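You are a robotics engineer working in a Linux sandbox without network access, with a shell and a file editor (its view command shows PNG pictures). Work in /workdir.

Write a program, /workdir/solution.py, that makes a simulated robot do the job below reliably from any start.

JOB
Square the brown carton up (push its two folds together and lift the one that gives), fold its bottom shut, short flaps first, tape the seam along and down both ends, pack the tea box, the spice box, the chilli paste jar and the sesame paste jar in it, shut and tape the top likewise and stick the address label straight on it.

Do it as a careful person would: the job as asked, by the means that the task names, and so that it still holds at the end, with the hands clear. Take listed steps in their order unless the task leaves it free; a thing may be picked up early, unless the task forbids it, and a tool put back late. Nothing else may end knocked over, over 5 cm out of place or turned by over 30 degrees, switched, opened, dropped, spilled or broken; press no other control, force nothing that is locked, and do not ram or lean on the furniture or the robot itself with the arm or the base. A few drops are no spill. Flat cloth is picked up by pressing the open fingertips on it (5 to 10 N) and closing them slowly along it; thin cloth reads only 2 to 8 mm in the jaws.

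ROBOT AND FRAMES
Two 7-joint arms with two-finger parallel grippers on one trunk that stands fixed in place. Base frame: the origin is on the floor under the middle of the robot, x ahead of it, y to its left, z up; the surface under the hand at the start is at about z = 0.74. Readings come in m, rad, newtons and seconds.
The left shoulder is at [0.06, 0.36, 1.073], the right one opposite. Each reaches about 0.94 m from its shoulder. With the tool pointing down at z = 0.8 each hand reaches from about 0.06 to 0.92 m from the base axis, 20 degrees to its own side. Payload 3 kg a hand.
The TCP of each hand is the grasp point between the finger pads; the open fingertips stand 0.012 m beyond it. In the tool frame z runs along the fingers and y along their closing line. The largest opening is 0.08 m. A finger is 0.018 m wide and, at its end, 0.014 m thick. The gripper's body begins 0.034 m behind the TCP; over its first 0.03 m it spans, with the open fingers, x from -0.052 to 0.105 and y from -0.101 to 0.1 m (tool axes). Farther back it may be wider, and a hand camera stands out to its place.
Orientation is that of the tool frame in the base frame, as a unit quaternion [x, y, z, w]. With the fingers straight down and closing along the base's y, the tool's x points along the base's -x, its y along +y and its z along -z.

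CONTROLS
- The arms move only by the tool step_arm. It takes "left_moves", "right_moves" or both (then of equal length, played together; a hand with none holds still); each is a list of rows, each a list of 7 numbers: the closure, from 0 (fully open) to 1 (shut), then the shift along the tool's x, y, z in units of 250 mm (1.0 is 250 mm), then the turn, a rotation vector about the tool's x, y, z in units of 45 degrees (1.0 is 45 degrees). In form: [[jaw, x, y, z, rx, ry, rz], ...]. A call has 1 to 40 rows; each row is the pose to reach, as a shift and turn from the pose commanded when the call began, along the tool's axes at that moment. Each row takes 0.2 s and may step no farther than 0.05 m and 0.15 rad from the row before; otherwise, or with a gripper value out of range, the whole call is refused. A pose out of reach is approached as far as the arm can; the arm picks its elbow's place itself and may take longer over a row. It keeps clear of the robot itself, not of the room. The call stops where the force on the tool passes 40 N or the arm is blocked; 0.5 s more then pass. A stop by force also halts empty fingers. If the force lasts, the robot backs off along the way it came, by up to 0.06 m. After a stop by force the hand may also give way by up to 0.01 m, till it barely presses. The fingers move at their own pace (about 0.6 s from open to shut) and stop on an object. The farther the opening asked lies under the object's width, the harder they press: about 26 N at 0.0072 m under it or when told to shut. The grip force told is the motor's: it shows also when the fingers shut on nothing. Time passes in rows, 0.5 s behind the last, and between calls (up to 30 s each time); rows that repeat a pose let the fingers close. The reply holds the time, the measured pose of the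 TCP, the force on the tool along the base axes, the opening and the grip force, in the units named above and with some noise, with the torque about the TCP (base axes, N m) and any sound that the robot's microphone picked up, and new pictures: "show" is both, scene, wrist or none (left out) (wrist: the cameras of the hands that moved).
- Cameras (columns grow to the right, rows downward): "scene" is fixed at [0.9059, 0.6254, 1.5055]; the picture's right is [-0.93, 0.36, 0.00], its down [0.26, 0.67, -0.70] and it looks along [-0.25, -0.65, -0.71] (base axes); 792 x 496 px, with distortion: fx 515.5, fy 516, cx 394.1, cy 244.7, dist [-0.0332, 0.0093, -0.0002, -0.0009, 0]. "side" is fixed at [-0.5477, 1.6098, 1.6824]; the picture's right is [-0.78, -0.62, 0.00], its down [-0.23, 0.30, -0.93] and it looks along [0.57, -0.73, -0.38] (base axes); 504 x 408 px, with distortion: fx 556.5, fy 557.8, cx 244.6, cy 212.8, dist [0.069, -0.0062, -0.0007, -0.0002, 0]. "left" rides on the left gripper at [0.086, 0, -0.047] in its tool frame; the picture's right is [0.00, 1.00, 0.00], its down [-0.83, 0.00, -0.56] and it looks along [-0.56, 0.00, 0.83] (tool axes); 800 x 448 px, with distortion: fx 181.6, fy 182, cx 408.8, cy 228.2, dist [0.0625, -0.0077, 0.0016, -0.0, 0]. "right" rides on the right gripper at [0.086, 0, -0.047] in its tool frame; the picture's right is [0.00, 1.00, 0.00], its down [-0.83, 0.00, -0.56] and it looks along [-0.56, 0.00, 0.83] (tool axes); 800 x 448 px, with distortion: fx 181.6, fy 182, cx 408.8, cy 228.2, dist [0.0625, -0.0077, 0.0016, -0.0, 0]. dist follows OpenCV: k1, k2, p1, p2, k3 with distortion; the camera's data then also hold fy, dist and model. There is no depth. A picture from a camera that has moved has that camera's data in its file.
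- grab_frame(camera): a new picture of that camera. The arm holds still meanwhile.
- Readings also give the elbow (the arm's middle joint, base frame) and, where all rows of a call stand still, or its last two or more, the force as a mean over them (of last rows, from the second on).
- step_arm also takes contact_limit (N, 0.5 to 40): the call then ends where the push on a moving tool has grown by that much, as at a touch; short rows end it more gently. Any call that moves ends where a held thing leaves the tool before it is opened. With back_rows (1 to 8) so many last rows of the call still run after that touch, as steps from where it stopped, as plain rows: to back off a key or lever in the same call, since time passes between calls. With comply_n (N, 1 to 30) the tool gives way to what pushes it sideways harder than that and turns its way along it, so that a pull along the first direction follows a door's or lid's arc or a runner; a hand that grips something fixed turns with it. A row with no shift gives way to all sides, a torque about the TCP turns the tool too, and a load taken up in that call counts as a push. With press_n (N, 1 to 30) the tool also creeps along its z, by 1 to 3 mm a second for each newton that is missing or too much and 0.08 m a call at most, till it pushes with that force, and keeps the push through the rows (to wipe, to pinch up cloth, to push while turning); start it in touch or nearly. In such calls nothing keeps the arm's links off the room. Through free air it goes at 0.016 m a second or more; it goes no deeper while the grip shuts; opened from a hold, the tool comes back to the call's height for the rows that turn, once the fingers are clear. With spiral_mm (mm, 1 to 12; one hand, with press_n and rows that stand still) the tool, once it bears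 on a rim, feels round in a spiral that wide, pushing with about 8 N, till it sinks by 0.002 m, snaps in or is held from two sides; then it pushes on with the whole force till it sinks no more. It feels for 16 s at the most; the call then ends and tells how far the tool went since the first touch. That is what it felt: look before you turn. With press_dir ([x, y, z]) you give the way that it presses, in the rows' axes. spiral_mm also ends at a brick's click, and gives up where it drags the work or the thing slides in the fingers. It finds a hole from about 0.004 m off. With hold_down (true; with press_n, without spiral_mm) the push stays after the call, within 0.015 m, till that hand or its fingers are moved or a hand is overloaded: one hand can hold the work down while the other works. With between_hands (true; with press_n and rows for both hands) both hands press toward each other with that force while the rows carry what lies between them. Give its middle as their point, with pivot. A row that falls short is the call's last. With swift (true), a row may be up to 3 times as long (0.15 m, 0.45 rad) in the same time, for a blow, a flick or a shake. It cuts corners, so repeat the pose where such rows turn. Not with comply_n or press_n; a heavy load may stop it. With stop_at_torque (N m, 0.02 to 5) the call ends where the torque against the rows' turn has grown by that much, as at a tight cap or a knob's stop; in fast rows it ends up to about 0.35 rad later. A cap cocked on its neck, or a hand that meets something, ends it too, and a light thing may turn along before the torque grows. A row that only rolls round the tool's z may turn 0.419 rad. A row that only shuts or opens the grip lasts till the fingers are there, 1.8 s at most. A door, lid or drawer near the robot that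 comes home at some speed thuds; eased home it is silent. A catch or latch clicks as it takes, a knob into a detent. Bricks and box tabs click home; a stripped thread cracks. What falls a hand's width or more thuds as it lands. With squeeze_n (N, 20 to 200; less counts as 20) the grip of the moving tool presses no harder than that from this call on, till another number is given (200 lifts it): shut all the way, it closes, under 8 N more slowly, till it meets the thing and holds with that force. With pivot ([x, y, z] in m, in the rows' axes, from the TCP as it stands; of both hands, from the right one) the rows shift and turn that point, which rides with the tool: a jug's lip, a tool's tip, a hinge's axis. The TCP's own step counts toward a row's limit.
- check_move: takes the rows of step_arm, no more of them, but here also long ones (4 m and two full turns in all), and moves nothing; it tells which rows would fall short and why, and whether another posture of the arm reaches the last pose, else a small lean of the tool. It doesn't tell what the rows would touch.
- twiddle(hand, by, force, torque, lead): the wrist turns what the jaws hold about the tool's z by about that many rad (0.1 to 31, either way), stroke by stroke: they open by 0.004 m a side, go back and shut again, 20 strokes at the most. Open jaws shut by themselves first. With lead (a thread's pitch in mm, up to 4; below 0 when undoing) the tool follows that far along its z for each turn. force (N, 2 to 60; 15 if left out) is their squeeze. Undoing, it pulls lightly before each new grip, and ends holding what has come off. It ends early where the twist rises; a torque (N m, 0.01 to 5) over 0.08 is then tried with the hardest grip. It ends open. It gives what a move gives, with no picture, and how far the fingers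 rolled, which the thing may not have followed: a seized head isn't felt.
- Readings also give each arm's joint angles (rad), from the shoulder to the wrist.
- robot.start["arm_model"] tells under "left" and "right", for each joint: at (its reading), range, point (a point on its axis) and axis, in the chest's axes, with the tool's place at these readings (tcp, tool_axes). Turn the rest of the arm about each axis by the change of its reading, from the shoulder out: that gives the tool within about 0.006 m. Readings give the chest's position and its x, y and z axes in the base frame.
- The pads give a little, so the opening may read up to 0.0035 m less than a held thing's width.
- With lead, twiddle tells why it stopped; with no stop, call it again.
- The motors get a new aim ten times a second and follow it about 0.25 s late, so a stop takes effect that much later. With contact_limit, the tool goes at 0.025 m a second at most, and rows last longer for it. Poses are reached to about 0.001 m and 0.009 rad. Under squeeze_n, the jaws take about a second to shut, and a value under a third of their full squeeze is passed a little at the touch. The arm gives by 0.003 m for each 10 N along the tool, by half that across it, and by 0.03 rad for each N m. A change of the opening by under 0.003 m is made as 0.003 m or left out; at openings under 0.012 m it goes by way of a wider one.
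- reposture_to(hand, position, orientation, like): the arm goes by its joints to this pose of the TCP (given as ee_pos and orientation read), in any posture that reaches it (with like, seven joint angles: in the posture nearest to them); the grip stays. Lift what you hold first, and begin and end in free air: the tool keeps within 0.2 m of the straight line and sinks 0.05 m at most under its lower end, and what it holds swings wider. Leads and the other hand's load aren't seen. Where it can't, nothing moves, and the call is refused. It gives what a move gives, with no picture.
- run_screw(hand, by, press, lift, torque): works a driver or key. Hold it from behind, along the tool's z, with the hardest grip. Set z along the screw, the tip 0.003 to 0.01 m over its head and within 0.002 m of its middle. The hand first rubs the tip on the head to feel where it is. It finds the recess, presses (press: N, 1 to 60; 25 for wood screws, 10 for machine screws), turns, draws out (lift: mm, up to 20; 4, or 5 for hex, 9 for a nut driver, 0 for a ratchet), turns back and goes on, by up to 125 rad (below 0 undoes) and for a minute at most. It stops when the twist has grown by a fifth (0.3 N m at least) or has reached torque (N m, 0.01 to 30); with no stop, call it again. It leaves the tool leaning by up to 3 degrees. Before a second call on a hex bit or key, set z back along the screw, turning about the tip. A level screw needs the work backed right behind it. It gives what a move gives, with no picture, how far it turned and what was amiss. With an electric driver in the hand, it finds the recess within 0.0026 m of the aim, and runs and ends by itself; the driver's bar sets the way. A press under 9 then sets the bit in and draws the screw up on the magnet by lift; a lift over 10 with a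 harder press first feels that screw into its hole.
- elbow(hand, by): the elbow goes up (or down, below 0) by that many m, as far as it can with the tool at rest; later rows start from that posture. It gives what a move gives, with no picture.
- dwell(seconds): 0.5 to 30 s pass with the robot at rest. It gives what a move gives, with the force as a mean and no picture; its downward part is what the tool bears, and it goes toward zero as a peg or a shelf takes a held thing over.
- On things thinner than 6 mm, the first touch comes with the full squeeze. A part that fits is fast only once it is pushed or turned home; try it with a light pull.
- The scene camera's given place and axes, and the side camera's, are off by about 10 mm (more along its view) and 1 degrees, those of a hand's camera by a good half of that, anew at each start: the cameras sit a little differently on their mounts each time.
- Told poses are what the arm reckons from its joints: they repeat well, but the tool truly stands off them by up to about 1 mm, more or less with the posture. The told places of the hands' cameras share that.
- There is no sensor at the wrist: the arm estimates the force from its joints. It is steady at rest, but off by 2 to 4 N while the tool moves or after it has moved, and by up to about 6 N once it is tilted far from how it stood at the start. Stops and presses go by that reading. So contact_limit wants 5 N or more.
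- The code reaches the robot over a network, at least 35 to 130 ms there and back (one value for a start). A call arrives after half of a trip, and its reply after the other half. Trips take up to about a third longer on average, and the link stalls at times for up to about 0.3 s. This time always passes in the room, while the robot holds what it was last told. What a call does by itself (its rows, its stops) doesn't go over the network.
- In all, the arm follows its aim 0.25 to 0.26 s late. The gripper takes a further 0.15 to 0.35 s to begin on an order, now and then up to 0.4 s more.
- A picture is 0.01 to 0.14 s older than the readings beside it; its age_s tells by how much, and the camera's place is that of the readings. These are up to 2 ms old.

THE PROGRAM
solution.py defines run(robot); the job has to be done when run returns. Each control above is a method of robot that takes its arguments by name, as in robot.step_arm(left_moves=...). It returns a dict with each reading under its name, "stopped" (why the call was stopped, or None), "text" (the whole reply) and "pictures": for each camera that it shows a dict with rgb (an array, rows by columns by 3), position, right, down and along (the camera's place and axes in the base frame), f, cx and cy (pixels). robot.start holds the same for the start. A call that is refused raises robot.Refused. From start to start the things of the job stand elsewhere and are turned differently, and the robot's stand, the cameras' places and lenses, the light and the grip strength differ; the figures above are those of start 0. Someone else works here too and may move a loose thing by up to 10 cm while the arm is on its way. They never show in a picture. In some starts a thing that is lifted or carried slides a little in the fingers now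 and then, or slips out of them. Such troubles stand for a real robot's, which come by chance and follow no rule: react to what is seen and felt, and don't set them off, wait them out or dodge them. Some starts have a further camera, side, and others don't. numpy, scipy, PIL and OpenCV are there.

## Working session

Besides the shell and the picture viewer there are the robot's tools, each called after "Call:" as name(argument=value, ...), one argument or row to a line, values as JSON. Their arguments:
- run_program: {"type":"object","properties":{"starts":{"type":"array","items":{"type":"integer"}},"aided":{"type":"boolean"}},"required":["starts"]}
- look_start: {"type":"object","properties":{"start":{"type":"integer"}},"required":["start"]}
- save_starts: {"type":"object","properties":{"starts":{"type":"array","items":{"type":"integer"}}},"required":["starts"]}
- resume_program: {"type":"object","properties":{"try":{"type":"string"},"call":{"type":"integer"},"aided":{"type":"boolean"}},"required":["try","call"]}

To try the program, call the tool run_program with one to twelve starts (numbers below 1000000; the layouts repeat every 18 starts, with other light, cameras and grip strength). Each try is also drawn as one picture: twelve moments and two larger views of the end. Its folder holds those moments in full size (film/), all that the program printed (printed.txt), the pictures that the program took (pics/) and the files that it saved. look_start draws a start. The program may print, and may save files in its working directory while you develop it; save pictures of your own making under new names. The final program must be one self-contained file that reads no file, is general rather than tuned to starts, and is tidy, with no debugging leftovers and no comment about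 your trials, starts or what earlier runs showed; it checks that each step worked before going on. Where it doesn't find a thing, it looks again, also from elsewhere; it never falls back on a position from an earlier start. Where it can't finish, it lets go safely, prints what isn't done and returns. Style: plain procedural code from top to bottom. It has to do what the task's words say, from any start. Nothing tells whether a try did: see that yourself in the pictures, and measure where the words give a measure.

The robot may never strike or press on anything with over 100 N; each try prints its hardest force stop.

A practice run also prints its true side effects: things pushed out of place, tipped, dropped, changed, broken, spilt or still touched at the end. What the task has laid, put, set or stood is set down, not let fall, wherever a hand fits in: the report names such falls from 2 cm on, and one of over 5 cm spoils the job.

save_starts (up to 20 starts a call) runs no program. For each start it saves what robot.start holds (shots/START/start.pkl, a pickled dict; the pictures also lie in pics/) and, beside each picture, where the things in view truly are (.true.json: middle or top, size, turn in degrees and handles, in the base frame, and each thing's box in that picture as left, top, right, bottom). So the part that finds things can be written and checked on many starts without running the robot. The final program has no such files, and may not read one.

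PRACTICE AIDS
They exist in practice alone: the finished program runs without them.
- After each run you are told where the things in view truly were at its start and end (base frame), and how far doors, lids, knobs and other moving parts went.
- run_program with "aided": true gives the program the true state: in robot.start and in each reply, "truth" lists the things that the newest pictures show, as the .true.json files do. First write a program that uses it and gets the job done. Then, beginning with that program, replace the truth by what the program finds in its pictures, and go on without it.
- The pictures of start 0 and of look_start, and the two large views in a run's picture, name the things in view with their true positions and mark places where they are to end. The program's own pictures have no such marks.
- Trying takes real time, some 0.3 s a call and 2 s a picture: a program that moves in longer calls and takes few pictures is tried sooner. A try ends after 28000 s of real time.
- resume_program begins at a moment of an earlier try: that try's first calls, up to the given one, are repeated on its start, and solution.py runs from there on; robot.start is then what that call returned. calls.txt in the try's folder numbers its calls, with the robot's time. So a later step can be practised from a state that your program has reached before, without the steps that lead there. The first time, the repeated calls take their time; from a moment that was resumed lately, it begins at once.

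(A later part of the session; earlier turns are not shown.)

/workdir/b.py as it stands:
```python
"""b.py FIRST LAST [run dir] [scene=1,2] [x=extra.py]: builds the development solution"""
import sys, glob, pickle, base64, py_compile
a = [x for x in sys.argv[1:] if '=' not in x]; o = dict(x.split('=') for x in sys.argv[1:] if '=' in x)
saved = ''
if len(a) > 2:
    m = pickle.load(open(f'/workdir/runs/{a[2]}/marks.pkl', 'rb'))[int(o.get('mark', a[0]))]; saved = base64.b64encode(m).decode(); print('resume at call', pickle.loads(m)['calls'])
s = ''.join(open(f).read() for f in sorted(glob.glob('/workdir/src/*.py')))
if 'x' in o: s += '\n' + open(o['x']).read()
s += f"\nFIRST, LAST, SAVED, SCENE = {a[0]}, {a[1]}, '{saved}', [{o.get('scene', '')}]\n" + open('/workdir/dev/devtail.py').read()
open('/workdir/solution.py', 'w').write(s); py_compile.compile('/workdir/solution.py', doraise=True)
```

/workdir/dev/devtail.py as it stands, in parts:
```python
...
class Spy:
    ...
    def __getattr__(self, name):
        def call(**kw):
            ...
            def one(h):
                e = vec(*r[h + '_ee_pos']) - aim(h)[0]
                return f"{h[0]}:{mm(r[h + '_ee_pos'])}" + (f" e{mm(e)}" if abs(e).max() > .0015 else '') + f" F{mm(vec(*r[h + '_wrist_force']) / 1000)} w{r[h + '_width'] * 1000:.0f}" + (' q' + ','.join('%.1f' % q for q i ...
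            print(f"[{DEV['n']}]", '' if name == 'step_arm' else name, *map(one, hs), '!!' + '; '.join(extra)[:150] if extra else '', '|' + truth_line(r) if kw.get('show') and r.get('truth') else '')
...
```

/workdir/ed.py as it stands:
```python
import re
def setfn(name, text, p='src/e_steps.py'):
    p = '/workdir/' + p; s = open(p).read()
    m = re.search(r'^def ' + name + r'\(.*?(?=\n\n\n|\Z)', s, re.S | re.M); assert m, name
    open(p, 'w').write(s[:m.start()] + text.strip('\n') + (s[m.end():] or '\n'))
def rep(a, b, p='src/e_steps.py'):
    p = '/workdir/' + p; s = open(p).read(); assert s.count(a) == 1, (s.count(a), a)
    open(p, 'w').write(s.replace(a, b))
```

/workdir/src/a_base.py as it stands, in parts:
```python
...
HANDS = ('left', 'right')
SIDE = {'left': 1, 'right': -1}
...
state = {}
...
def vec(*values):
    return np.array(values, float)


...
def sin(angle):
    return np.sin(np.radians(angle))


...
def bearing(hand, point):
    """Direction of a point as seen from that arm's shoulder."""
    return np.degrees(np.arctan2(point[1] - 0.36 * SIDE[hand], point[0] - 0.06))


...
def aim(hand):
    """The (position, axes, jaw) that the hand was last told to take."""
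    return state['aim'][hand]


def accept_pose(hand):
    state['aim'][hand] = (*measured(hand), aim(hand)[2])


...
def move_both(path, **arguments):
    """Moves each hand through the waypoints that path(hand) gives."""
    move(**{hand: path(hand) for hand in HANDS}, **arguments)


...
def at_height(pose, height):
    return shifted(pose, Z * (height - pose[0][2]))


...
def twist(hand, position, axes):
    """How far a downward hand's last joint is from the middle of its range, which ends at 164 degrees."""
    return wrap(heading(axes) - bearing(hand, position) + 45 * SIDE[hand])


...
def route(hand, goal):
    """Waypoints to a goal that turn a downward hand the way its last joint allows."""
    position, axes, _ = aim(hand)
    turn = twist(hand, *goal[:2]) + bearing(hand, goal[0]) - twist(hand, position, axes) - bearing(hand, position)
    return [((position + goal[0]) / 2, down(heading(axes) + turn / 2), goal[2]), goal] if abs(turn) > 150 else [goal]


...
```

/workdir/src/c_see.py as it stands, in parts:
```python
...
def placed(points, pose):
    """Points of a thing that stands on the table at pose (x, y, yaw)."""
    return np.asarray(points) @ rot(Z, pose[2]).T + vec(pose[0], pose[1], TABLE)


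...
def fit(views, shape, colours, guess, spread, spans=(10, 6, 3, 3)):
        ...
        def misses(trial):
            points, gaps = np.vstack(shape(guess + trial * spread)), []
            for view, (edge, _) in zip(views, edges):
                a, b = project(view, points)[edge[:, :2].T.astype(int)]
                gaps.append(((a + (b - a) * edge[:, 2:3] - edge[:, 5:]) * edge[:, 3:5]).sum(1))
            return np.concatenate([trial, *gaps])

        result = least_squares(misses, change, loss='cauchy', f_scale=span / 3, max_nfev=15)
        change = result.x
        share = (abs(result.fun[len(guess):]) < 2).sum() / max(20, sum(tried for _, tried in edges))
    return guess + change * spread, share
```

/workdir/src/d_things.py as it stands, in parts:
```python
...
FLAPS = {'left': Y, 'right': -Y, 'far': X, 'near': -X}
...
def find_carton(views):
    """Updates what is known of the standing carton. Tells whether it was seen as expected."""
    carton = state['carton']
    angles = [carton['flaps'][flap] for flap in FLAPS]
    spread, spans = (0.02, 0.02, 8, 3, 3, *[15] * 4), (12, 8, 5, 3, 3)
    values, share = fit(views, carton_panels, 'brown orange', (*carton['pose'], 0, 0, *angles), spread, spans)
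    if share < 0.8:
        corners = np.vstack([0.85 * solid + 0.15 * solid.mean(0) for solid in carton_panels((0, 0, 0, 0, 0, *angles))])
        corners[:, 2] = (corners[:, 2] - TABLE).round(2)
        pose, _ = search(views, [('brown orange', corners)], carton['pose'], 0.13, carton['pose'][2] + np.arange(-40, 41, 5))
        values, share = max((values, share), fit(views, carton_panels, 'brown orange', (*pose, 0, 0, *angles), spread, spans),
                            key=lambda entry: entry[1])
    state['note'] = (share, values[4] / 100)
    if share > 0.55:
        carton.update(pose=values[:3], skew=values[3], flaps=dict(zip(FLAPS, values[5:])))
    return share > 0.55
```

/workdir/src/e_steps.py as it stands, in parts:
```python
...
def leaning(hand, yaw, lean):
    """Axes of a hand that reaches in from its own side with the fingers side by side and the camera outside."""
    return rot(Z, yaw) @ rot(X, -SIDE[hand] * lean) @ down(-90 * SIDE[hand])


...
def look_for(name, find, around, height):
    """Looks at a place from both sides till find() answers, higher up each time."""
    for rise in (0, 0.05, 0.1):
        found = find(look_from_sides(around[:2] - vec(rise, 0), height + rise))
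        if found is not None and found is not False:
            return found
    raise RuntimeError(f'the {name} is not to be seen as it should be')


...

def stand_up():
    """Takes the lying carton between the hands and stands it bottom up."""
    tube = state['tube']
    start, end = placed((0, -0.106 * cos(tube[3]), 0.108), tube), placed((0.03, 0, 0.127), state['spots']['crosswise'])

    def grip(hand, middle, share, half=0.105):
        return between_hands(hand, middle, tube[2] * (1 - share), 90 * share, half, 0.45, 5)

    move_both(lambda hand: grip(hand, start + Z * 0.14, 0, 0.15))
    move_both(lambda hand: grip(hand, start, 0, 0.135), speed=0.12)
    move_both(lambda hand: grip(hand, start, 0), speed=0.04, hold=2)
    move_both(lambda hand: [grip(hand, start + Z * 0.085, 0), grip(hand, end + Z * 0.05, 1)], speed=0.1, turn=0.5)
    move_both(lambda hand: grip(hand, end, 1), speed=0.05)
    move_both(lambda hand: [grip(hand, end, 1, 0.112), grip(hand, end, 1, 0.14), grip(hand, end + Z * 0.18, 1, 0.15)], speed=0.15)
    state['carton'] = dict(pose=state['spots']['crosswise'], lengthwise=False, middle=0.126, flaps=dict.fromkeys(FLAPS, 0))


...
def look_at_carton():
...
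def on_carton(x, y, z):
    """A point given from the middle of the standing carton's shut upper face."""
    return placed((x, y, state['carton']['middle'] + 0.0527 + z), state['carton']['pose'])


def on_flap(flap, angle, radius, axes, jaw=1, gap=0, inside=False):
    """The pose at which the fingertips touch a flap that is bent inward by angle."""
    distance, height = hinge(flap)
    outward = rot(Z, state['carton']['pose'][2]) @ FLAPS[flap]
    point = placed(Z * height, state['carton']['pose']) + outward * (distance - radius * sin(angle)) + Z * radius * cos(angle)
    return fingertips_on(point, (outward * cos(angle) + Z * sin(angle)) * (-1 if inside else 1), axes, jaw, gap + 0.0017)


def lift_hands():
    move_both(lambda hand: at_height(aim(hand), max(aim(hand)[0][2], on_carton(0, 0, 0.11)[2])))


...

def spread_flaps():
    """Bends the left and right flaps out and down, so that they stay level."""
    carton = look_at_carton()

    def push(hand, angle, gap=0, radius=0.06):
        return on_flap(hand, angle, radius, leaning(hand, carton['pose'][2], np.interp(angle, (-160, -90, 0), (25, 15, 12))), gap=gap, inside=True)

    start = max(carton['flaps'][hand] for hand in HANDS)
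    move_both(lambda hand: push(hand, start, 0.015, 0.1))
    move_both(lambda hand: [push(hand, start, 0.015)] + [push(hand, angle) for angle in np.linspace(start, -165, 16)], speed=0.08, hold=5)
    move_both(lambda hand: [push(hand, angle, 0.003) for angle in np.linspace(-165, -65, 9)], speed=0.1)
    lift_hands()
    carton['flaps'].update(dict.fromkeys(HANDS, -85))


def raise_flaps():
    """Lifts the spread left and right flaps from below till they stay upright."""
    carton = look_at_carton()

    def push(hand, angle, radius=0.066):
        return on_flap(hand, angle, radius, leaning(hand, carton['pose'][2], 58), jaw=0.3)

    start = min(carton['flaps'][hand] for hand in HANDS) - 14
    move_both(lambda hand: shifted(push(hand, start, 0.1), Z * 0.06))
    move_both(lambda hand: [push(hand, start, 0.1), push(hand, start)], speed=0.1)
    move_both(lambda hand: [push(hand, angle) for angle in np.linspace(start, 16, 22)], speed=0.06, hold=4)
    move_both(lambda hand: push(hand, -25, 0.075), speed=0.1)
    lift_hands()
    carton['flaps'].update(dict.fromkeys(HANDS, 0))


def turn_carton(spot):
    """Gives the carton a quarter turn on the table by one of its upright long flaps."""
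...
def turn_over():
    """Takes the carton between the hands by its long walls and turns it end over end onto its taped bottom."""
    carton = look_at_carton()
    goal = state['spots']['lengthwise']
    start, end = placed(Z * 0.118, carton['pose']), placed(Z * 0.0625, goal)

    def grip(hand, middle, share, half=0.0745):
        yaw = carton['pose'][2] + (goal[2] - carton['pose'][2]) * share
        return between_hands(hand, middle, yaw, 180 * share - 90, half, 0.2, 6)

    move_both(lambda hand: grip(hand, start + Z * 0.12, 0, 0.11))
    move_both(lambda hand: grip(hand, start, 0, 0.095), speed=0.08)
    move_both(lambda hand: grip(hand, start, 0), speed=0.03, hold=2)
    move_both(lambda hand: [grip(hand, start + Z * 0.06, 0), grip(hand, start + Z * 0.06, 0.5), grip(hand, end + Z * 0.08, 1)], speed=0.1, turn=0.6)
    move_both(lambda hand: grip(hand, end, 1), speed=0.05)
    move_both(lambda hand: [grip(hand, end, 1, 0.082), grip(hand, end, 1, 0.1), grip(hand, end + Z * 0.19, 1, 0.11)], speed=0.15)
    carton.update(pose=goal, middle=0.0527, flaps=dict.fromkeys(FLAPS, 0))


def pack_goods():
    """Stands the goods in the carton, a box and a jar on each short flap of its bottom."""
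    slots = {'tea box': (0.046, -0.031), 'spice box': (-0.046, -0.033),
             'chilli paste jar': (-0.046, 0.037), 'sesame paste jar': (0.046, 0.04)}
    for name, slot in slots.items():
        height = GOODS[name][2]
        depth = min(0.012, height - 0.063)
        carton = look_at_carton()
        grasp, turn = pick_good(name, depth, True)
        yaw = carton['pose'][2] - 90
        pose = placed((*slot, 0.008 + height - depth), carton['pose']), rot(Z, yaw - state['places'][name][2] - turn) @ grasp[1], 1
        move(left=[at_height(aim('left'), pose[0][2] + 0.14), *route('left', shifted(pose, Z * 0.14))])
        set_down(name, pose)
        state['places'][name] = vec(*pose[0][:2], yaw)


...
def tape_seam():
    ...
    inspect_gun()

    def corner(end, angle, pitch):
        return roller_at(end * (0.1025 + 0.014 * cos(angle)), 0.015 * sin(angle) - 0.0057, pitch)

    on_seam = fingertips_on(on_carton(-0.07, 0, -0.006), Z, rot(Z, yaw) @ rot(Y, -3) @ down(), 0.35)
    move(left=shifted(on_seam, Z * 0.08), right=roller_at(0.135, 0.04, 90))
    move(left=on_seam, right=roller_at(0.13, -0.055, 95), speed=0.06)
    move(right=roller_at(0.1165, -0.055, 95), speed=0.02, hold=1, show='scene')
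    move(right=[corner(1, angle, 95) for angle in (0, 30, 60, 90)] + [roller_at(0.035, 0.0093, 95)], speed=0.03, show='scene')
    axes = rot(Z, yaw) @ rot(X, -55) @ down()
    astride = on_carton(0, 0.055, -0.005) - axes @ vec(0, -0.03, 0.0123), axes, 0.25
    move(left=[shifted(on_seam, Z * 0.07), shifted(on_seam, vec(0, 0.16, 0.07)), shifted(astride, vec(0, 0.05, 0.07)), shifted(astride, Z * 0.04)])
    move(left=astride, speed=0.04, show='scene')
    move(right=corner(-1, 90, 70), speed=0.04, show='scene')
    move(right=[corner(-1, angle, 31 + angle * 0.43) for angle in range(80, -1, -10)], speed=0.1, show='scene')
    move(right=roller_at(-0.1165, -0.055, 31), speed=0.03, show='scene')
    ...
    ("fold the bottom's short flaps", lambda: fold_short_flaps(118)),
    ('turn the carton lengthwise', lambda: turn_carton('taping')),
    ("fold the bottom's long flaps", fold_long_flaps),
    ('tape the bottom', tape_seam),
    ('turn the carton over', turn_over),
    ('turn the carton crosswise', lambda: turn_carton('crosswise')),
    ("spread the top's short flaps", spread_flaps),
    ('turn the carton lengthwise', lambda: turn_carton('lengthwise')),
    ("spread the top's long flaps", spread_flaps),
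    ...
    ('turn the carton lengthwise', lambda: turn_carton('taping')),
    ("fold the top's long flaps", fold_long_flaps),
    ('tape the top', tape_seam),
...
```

View /workdir/pics/a.jpg

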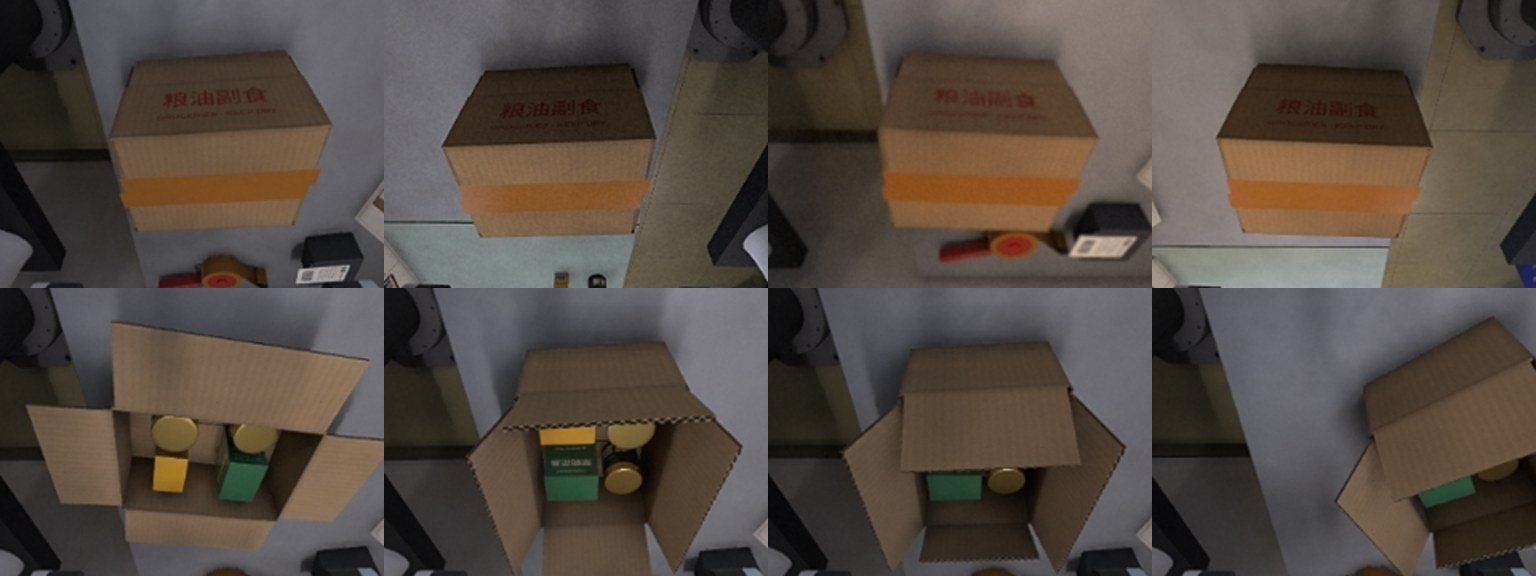

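```bash
cd /workdir && python3 - <<'E'
from ed import *
# robust fit with plain priors
rep("""            return np.concatenate([trial, *gaps])

        result = least_squares(misses, change, loss='cauchy', f_scale=span / 3, max_nfev=15)
        change = result.x
        share = (abs(result.fun[len(guess):]) < 2).sum()""","""            gaps = np.concatenate(gaps) * 3 / span
            return np.concatenate([trial, np.sign(gaps) * np.sqrt(np.log1p(gaps ** 2)) * span / 3])

        result = least_squares(misses, change, max_nfev=15)
        change = result.x
        share = (abs(result.fun[len(guess):]) < 1.27).sum()""",'src/c_see.py')
rep('''"""Updates what is known of the standing carton. Tells whether it was seen as expected."""''','''"""Updates what is known of the standing carton and returns it, or None if it doesn't look as expected."""''','src/d_things.py')
rep("""    if share > 0.55:
        carton.update(pose=values[:3], skew=values[3], flaps=dict(zip(FLAPS, values[5:])))
    return share > 0.55""","""    if share < 0.55:
        return None
    carton.update(pose=values[:3], skew=values[3], flaps=dict(zip(FLAPS, values[5:])))
    return carton""",'src/d_things.py')
rep("if found is not None and found is not False:","if found is not None:")
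setfn('relax','''
def reposture(hand, pose):
    """Takes a downward pose in free air by way of the joints, with the elbow over the arm and the wrist unwound."""
    position, axes, _ = pose
    like = [np.radians(-SIDE[hand] * bearing(hand, position)), 0.2, 0, 1.9, 0, 1.0,
            np.radians(SIDE[hand] * twist(hand, position, axes) - 45)]
    try:
        state['reply'] = state['robot'].reposture_to(hand=hand, position=position.tolist(), like=list(map(float, like)),
                                                     orientation=Rotation.from_matrix(axes).as_quat().tolist())
    except state['robot'].Refused:
        return
    state['aim'][hand] = position, axes, aim(hand)[2]
    if state['reply']['stopped']:
        accept_pose(hand)


def relax(hand):
    """Brings the elbow back where it has wandered sideways."""
    if abs(state['reply'][hand + '_joint angles'][2]) > 0.55:
        reposture(hand, aim(hand))
''','src/a_base.py')
rep("""def stand_up():""","""def turn_hands_down():
    for hand in HANDS:
        reposture(hand, (aim(hand)[0] + vec(0, 0.05 * SIDE[hand], 0.03), leaning(hand, 0, 12), 0))


def stand_up():""")
rep("""grip(hand, end + Z * 0.18, 1, 0.15)], speed=0.15)
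""","""grip(hand, end + Z * 0.18, 1, 0.15)], speed=0.15)
    turn_hands_down()
""")
rep("""grip(hand, end + Z * 0.19, 1, 0.11)], speed=0.15)
""","""grip(hand, end + Z * 0.2, 1, 0.12)], speed=0.15)
    turn_hands_down()
""")
setfn('spread_flaps','''
def spread_flaps():
    """Bends the left and right flaps out to make room for the hand. Bent farther, they would not stay shut later."""
    carton = look_at_carton()

    def push(hand, angle, gap=0, radius=0.06):
        return on_flap(hand, angle, radius, leaning(hand, carton['pose'][2], 12), gap=gap, inside=True)

    start = max(carton['flaps'][hand] for hand in HANDS)
    move_both(lambda hand: push(hand, start, 0.015, 0.1))
    move_both(lambda hand: [push(hand, start, 0.015)] + [push(hand, angle) for angle in np.linspace(start, -103, 12)], speed=0.08, hold=5)
    move_both(lambda hand: [push(hand, angle, 0.003) for angle in np.linspace(-103, -35, 7)], speed=0.1)
    lift_hands()
    carton['flaps'].update(dict.fromkeys(HANDS, -54))
''')
setfn('raise_flaps','''
def gather_flaps(flaps, peak):
    """Sweeps two facing flaps, which are spread, up and inward to the peak angle."""
    carton = look_at_carton()
    yaw = carton['pose'][2] - 90 * ('far' in flaps)

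    def push(hand, angle, gap=0, beyond=0):
        flap = flaps[HANDS.index(hand)]
        lean = np.interp(angle, (-60, 60), (-18, 12) if flap == 'far' else (15, 30))
        return on_flap(flap, angle, beyond + np.interp(angle, (20, 100), (0.06, 0.043)), leaning(hand, yaw, lean), gap=gap)

    start = min(carton['flaps'][flap] for flap in flaps) - 16
    move_both(lambda hand: route(hand, at_height(push(hand, start, 0, 0.025), on_carton(0, 0, 0.12)[2])))
    move_both(lambda hand: [push(hand, start, 0, 0.025)] + [push(hand, angle) for angle in np.linspace(start, peak, 18)], speed=0.06, hold=8)
    move_both(lambda hand: [push(hand, angle, 0.003) for angle in np.linspace(peak, peak / 2 - 25, 6)], speed=0.1)
    lift_hands()
    carton['flaps'].update(dict.fromkeys(flaps, 0.68 * peak - 16))
''')
s=open('src/e_steps.py').read()
a=s.index("""    ('turn the carton lengthwise', lambda: turn_carton('lengthwise')),"""); b=s.index("""    ("fold the top's long flaps", fold_long_flaps),""")
s=s[:a]+"""    ('turn the carton lengthwise', lambda: turn_carton('taping')),
    ("spread the top's long flaps", spread_flaps),
    ('pack the goods', pack_goods),
    ("fold the top's short flaps", lambda: gather_flaps(('far', 'near'), 106)),
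    ("raise the top's long flaps", lambda: gather_flaps(HANDS, 2)),
"""+s[b:]
s=s.replace(", show='scene')",")")
open('src/e_steps.py','w').write(s)
rep("""    slots = {'tea box': (0.046, -0.031), 'spice box': (-0.046, -0.033),
             'chilli paste jar': (-0.046, 0.037), 'sesame paste jar': (0.046, 0.04)}""","""    slots = {'chilli paste jar': (0.042, -0.036), 'sesame paste jar': (-0.042, -0.036),
             'tea box': (-0.041, 0.033), 'spice box': (0.041, 0.033)}""")
rep("pose = placed((*slot, 0.008 + height - depth), carton['pose']),","pose = placed((slot[0] + slot[1] * sin(carton['skew']), slot[1], 0.008 + height - depth), carton['pose']),")
rep("or abs(r[h + '_joint angles'][6]) > 2.6","or abs(r[h + '_joint angles'][6] + .785) > 2.6 or r[h + '_joint angles'][5] < 0",'dev/devtail.py')
E
python3 b.py 9 19 036_start27 scene=14,15,16,17
```

```text
resume at call 113
```

```bash
cd /workdir && wc -l src/*.py && cat src/a_base.py && cat b.py && cat dev/devtail.py && cat lg.sh
```

```text
  190 src/a_base.py
  145 src/b_cam.py
  134 src/c_see.py
  144 src/d_things.py
  564 src/e_steps.py
 1177 total
"""Sets up the flat carton, tapes its bottom, packs it, tapes its top and sticks the label on it.

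Lengths are in metres, angles in degrees, places in the base frame.
"""
import cv2
import numpy as np
from scipy.optimize import least_squares
from scipy.spatial.transform import Rotation

TABLE = 0.74
HANDS = ('left', 'right')
SIDE = {'left': 1, 'right': -1}
X, Y, Z = np.eye(3)

state = {}


# ---------------------------------------------------------------- geometry

def vec(*values):
    return np.array(values, float)


def unit(v):
    return v / np.linalg.norm(v, axis=-1, keepdims=True)


def sin(angle):
    return np.sin(np.radians(angle))


def cos(angle):
    return np.cos(np.radians(angle))


def wrap(angle, period=360):
    return (angle + period / 2) % period - period / 2


def rot(axis, angle):
    return Rotation.from_rotvec(axis * np.radians(angle)).as_matrix()


def down(yaw=0):
    """Tool axes with the fingers pointing down; at yaw 0 the hand camera is on the robot's side."""
    return rot(Z, yaw) @ np.diag([-1.0, 1.0, -1.0])


def bearing(hand, point):
    """Direction of a point as seen from that arm's shoulder."""
    return np.degrees(np.arctan2(point[1] - 0.36 * SIDE[hand], point[0] - 0.06))


# ---------------------------------------------------------------- moving

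def measured(hand):
    reply = state['reply']
    return vec(*reply[hand + '_ee_pos']), Rotation.from_quat(reply[hand + '_orientation']).as_matrix()


def force(hand):
    return vec(*state['reply'][hand + '_wrist_force'])


def opening(hand):
    return state['reply'][hand + '_width']


def aim(hand):
    """The (position, axes, jaw) that the hand was last told to take."""
    return state['aim'][hand]


def accept_pose(hand):
    state['aim'][hand] = (*measured(hand), aim(hand)[2])


def interpolate(paths, speed, turn):
    """Cuts the hands' waypoints into rows of equal number; None in a waypoint keeps that value."""
    now = {hand: aim(hand) for hand in paths}
    rows = {hand: [] for hand in paths}
    for index in range(max(map(len, paths.values()))):
        goals, turns, count = {}, {}, 1
        for hand, path in paths.items():
            given = (*path[min(index, len(path) - 1)], None, None)
            goals[hand] = tuple(old if new is None else new for old, new in zip(now[hand], given))
            turns[hand] = Rotation.from_matrix(now[hand][1].T @ goals[hand][1]).as_rotvec()
            count = max(count, np.linalg.norm(goals[hand][0] - now[hand][0]) / min(0.049, 0.2 * speed),
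                        np.linalg.norm(turns[hand]) / min(0.145, 0.2 * turn))
        for share in np.linspace(0, 1, int(np.ceil(count - 1e-6)) + 1)[1:]:
            for hand, (position, axes, _) in now.items():
                rows[hand].append((position + share * (goals[hand][0] - position),
                                   axes @ Rotation.from_rotvec(share * turns[hand]).as_matrix(), goals[hand][2]))
        now = goals
    return rows


def try_move(left=None, right=None, speed=0.22, turn=0.72, hold=0, show=None, **options):
    """Moves the hands through waypoints (position, axes, jaw). Returns why they stopped short, or None."""
    paths = {hand: [path] if isinstance(path, tuple) else path
             for hand, path in zip(HANDS, (left, right)) if path is not None}
    rows = {hand: poses + poses[-1:] * hold for hand, poses in interpolate(paths, speed, turn).items()}
    while any(rows.values()):
        steps = {}
        for hand, poses in rows.items():
            origin, base, _ = aim(hand)
            steps[hand] = np.array([[jaw, *(base.T @ (position - origin) / 0.25),
                                     *(Rotation.from_matrix(base.T @ axes).as_rotvec(degrees=True) / 45)]
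                                    for position, axes, jaw in poses[:40]])
        count = min(np.cumprod(np.linalg.norm(step[:, 4:], axis=1) < 2.9).sum() for step in steps.values())
        arguments = {hand + '_moves': step[:count].tolist() for hand, step in steps.items()}
        for hand, poses in rows.items():
            state['aim'][hand], rows[hand] = poses[count - 1], poses[count:]
        if show and not any(rows.values()):
            arguments['show'] = show
        reply = state['reply'] = state['robot'].step_arm(**arguments, **options)
        stopped = reply['stopped'] or ('a pose was out of reach' if 'out of reach' in reply['text'] else None)
        if stopped:
            for hand in rows:
                accept_pose(hand)
            return stopped
    return None


def move(**arguments):
    stopped = try_move(**arguments)
    if stopped:
        raise RuntimeError(stopped)


def move_both(path, **arguments):
    """Moves each hand through the waypoints that path(hand) gives."""
    move(**{hand: path(hand) for hand in HANDS}, **arguments)


def shifted(pose, by, jaw=None):
    return pose[0] + by, pose[1], pose[2] if jaw is None else jaw


def at_height(pose, height):
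    return shifted(pose, Z * (height - pose[0][2]))


def heading(axes):
    return np.degrees(np.arctan2(-axes[1, 0], -axes[0, 0]))


def twist(hand, position, axes):
    """How far a downward hand's last joint is from the middle of its range, which ends at 164 degrees."""
    return wrap(heading(axes) - bearing(hand, position) + 45 * SIDE[hand])


def stretch(hand, position, axes):
    """Distance from the shoulder to the wrist, which cannot pass 0.72."""
    arm = position - 0.207 * axes[:, 2] - vec(0.06, 0.36 * SIDE[hand], 1.073)
    return np.linalg.norm(arm - 0.088 * unit(arm - (arm @ axes[:, 2]) * axes[:, 2]))


def route(hand, goal):
    """Waypoints to a goal that turn a downward hand the way its last joint allows."""
    position, axes, _ = aim(hand)
    turn = twist(hand, *goal[:2]) + bearing(hand, goal[0]) - twist(hand, position, axes) - bearing(hand, position)
    return [((position + goal[0]) / 2, down(heading(axes) + turn / 2), goal[2]), goal] if abs(turn) > 150 else [goal]


def reposture(hand, pose):
    """Takes a downward pose in free air by way of the joints, with the elbow over the arm and the wrist unwound."""
    position, axes, _ = pose
    like = [np.radians(-SIDE[hand] * bearing(hand, position)), 0.2, 0, 1.9, 0, 1.0,
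            np.radians(SIDE[hand] * twist(hand, position, axes) - 45)]
    try:
        state['reply'] = state['robot'].reposture_to(hand=hand, position=position.tolist(), like=list(map(float, like)),
                                                     orientation=Rotation.from_matrix(axes).as_quat().tolist())
    except state['robot'].Refused:
        return
    state['aim'][hand] = position, axes, aim(hand)[2]
    if state['reply']['stopped']:
        accept_pose(hand)


def relax(hand):
    """Brings the elbow back where it has wandered sideways."""
    if abs(state['reply'][hand + '_joint angles'][2]) > 0.55:
        reposture(hand, aim(hand))


def begin(robot):
    state.clear()
    state.update(robot=robot, reply=robot.start, mount={hand: np.zeros(6) for hand in HANDS})
    state['aim'] = {hand: (*measured(hand), 0.0) for hand in HANDS}
"""b.py FIRST LAST [run dir] [scene=1,2] [x=extra.py]: builds the development solution"""
import sys, glob, pickle, base64, py_compile
a = [x for x in sys.argv[1:] if '=' not in x]; o = dict(x.split('=') for x in sys.argv[1:] if '=' in x)
saved = ''
if len(a) > 2:
    m = pickle.load(open(f'/workdir/runs/{a[2]}/marks.pkl', 'rb'))[int(o.get('mark', a[0]))]; saved = base64.b64encode(m).decode(); print('resume at call', pickle.loads(m)['calls'])
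s = ''.join(open(f).read() for f in sorted(glob.glob('/workdir/src/*.py')))
if 'x' in o: s += '\n' + open(o['x']).read()
s += f"\nFIRST, LAST, SAVED, SCENE = {a[0]}, {a[1]}, '{saved}', [{o.get('scene', '')}]\n" + open('/workdir/dev/devtail.py').read()
open('/workdir/solution.py', 'w').write(s); py_compile.compile('/workdir/solution.py', doraise=True)


# ======== development harness
import pickle, traceback, io, contextlib, base64
np.set_printoptions(precision=3, suppress=True, linewidth=200)
DEV = {'n': 0, 'T': {}, 'R': {}}
def mm(v): return ','.join('%.0f' % (1000 * x) for x in v)
def truth_line(r):
    T = {t['name']: t for t in r.get('truth') or []}
    DEV['T'].update(T); out = []
    if 'brown carton' in T: t = T['brown carton']; out.append(f"C{mm(t['centre'])} y{t['yaw']:.0f} t{t['tilt']}")
    if 'brown carton inside' in T: out.append('I' + mm(T['brown carton inside']['top']))
    a = {''.join(w[0] for w in n.split()[2:]): t['now'] for n, t in T.items() if 'now' in t}
    w = a.get('lw', a.get('rw', 180 - a.get('bw', np.nan)))
    return ' '.join(out) + ' w%.0f' % w + ''.join(f' {e}:' + '/'.join('%.0f' % a[k + e + 'f'] if k + e + 'f' in a else '.' for k in 'fblr') for e in 'bt') if a else ' '.join(out)
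class Spy:
    def __init__(self, robot): self.robot = robot; self.start = robot.start; self.Refused = robot.Refused
    def __getattr__(self, name):
        def call(**kw):
            if DEV.get('scene') and name == 'step_arm' and 'show' not in kw: kw['show'] = 'scene'
            r = getattr(self.robot, name)(**kw); DEV['n'] += 1
            if r.get('pictures'): DEV['R'][DEV['n']] = ({**r, 'pictures': {c: {k: v for k, v in p.items() if k != 'rgb'} for c, p in r['pictures'].items()}}, pickle.dumps({k: v for k, v in state.items() if k not in ('robot', 'reply', 'views')}))
            hs = [h for h in HANDS if h + '_moves' in kw or kw.get('hand') == h or np.linalg.norm(r[h + '_wrist_force']) > 7]
            extra = [l for l in r['text'].split('\n') if l and not l.startswith(('t:', 'left_', 'right_', 'chest', 'left joints', 'right joints', 'stops so'))]
            def one(h):
                e = vec(*r[h + '_ee_pos']) - aim(h)[0]
                return f"{h[0]}:{mm(r[h + '_ee_pos'])}" + (f" e{mm(e)}" if abs(e).max() > .0015 else '') + f" F{mm(vec(*r[h + '_wrist_force']) / 1000)} w{r[h + '_width'] * 1000:.0f}" + (' q' + ','.join('%.1f' % q for q in r[h + '_joint angles']) + ' el' + mm(r[h + '_elbow']) if abs(r[h + '_elbow'][1]) > .6 or abs(r[h + '_joint angles'][4]) > 2.4 or abs(r[h + '_joint angles'][6] + .785) > 2.6 or r[h + '_joint angles'][5] < 0 else '')
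            print(f"[{DEV['n']}]", '' if name == 'step_arm' else name, *map(one, hs), '!!' + '; '.join(extra)[:150] if extra else '', '|' + truth_line(r) if kw.get('show') and r.get('truth') else '')
            return r
        return call
def spy_on(fname, key=None):
    f = globals()[fname]
    def g(views, *a):
        res = f(views, *a); c = state.get('carton')
        if fname == 'find_carton': txt = f"{res} {mm(c['pose'][:2])} y{c['pose'][2]:.1f} sk{c.get('skew', 0):.1f} " + '/'.join('%.0f' % c['flaps'][k] for k in FLAPS)
        else: txt = 'None' if res is None else mm(res[:2]) + ' ' + ' '.join('%.1f' % x for x in res[2:])
        t = DEV['T'].get(key or a[0])
        print('  *', fname[5:], a[0] if not key else '', txt, '(' + ' '.join('%.0f' % (100 * x) for x in state.get('note', ())) + ')', f"true {mm(t.get('centre', t.get('top')))} y{t['yaw']:.0f} t{t.get('tilt', '')}" if t else '', truth_line(state['reply']).split(' w')[-1] if fname in ('find_carton', 'find_tube') else '')
        return res
    globals()[fname] = g
for _f, _k in (('find_good', None), ('find_flat', 'brown carton'), ('find_tube', 'brown carton'), ('find_carton', 'brown carton inside'), ('find_gun', 'red tape gun'), ('find_label', 'address label')): spy_on(_f, _k)
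def run(robot):
    buf = io.StringIO(); marks = {}
    with contextlib.redirect_stdout(buf):
        try:
            begin(Spy(robot))
            if SAVED:
                s = pickle.loads(base64.b64decode(SAVED)); DEV['n'] = s.pop('calls'); state.update(s)
            for i, (name, step) in list(enumerate(STEPS))[FIRST:LAST + 1]:
                marks[i] = pickle.dumps({**{k: v for k, v in state.items() if k not in ('robot', 'reply', 'views')}, 'calls': DEV['n']})
                print(f"=== {i} {name} t={state['reply']['t']}"); DEV['scene'] = i in SCENE
                step()
            marks[i + 1] = pickle.dumps({**{k: v for k, v in state.items() if k not in ('robot', 'reply', 'views')}, 'calls': DEV['n']})
            print('=== END', state['reply']['t'])
        except Exception: print('=== FAILED', ' < '.join(f'{f.name}:{f.lineno}' for f in traceback.extract_tb(__import__('sys').exc_info()[2])[::-1][:5]), traceback.format_exc().strip().split('\n')[-1])
    open('log.txt', 'w').write(buf.getvalue()); pickle.dump(marks, open('marks.pkl', 'wb')); pickle.dump(DEV['R'], open('replies.pkl', 'wb'))
#!/bin/bash
# lg.sh RUN [from [to]] : brief log, or the full log of these steps
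f=$(ls -d /workdir/runs/$1* | sort -V | tail -1)/log.txt
if [ -z "$2" ]; then grep -E '^===|!!|^  \*|^[a-z]' $f | grep -v 'heard: rip' | sed 's/  */ /g' | cut -c1-200; else awk -v a=$2 -v b=${3:-$2} '/^=== [0-9]/{s=$2} s>=a&&s<=b' $f | sed 's/  */ /g' | cut -c1-230; fi
```

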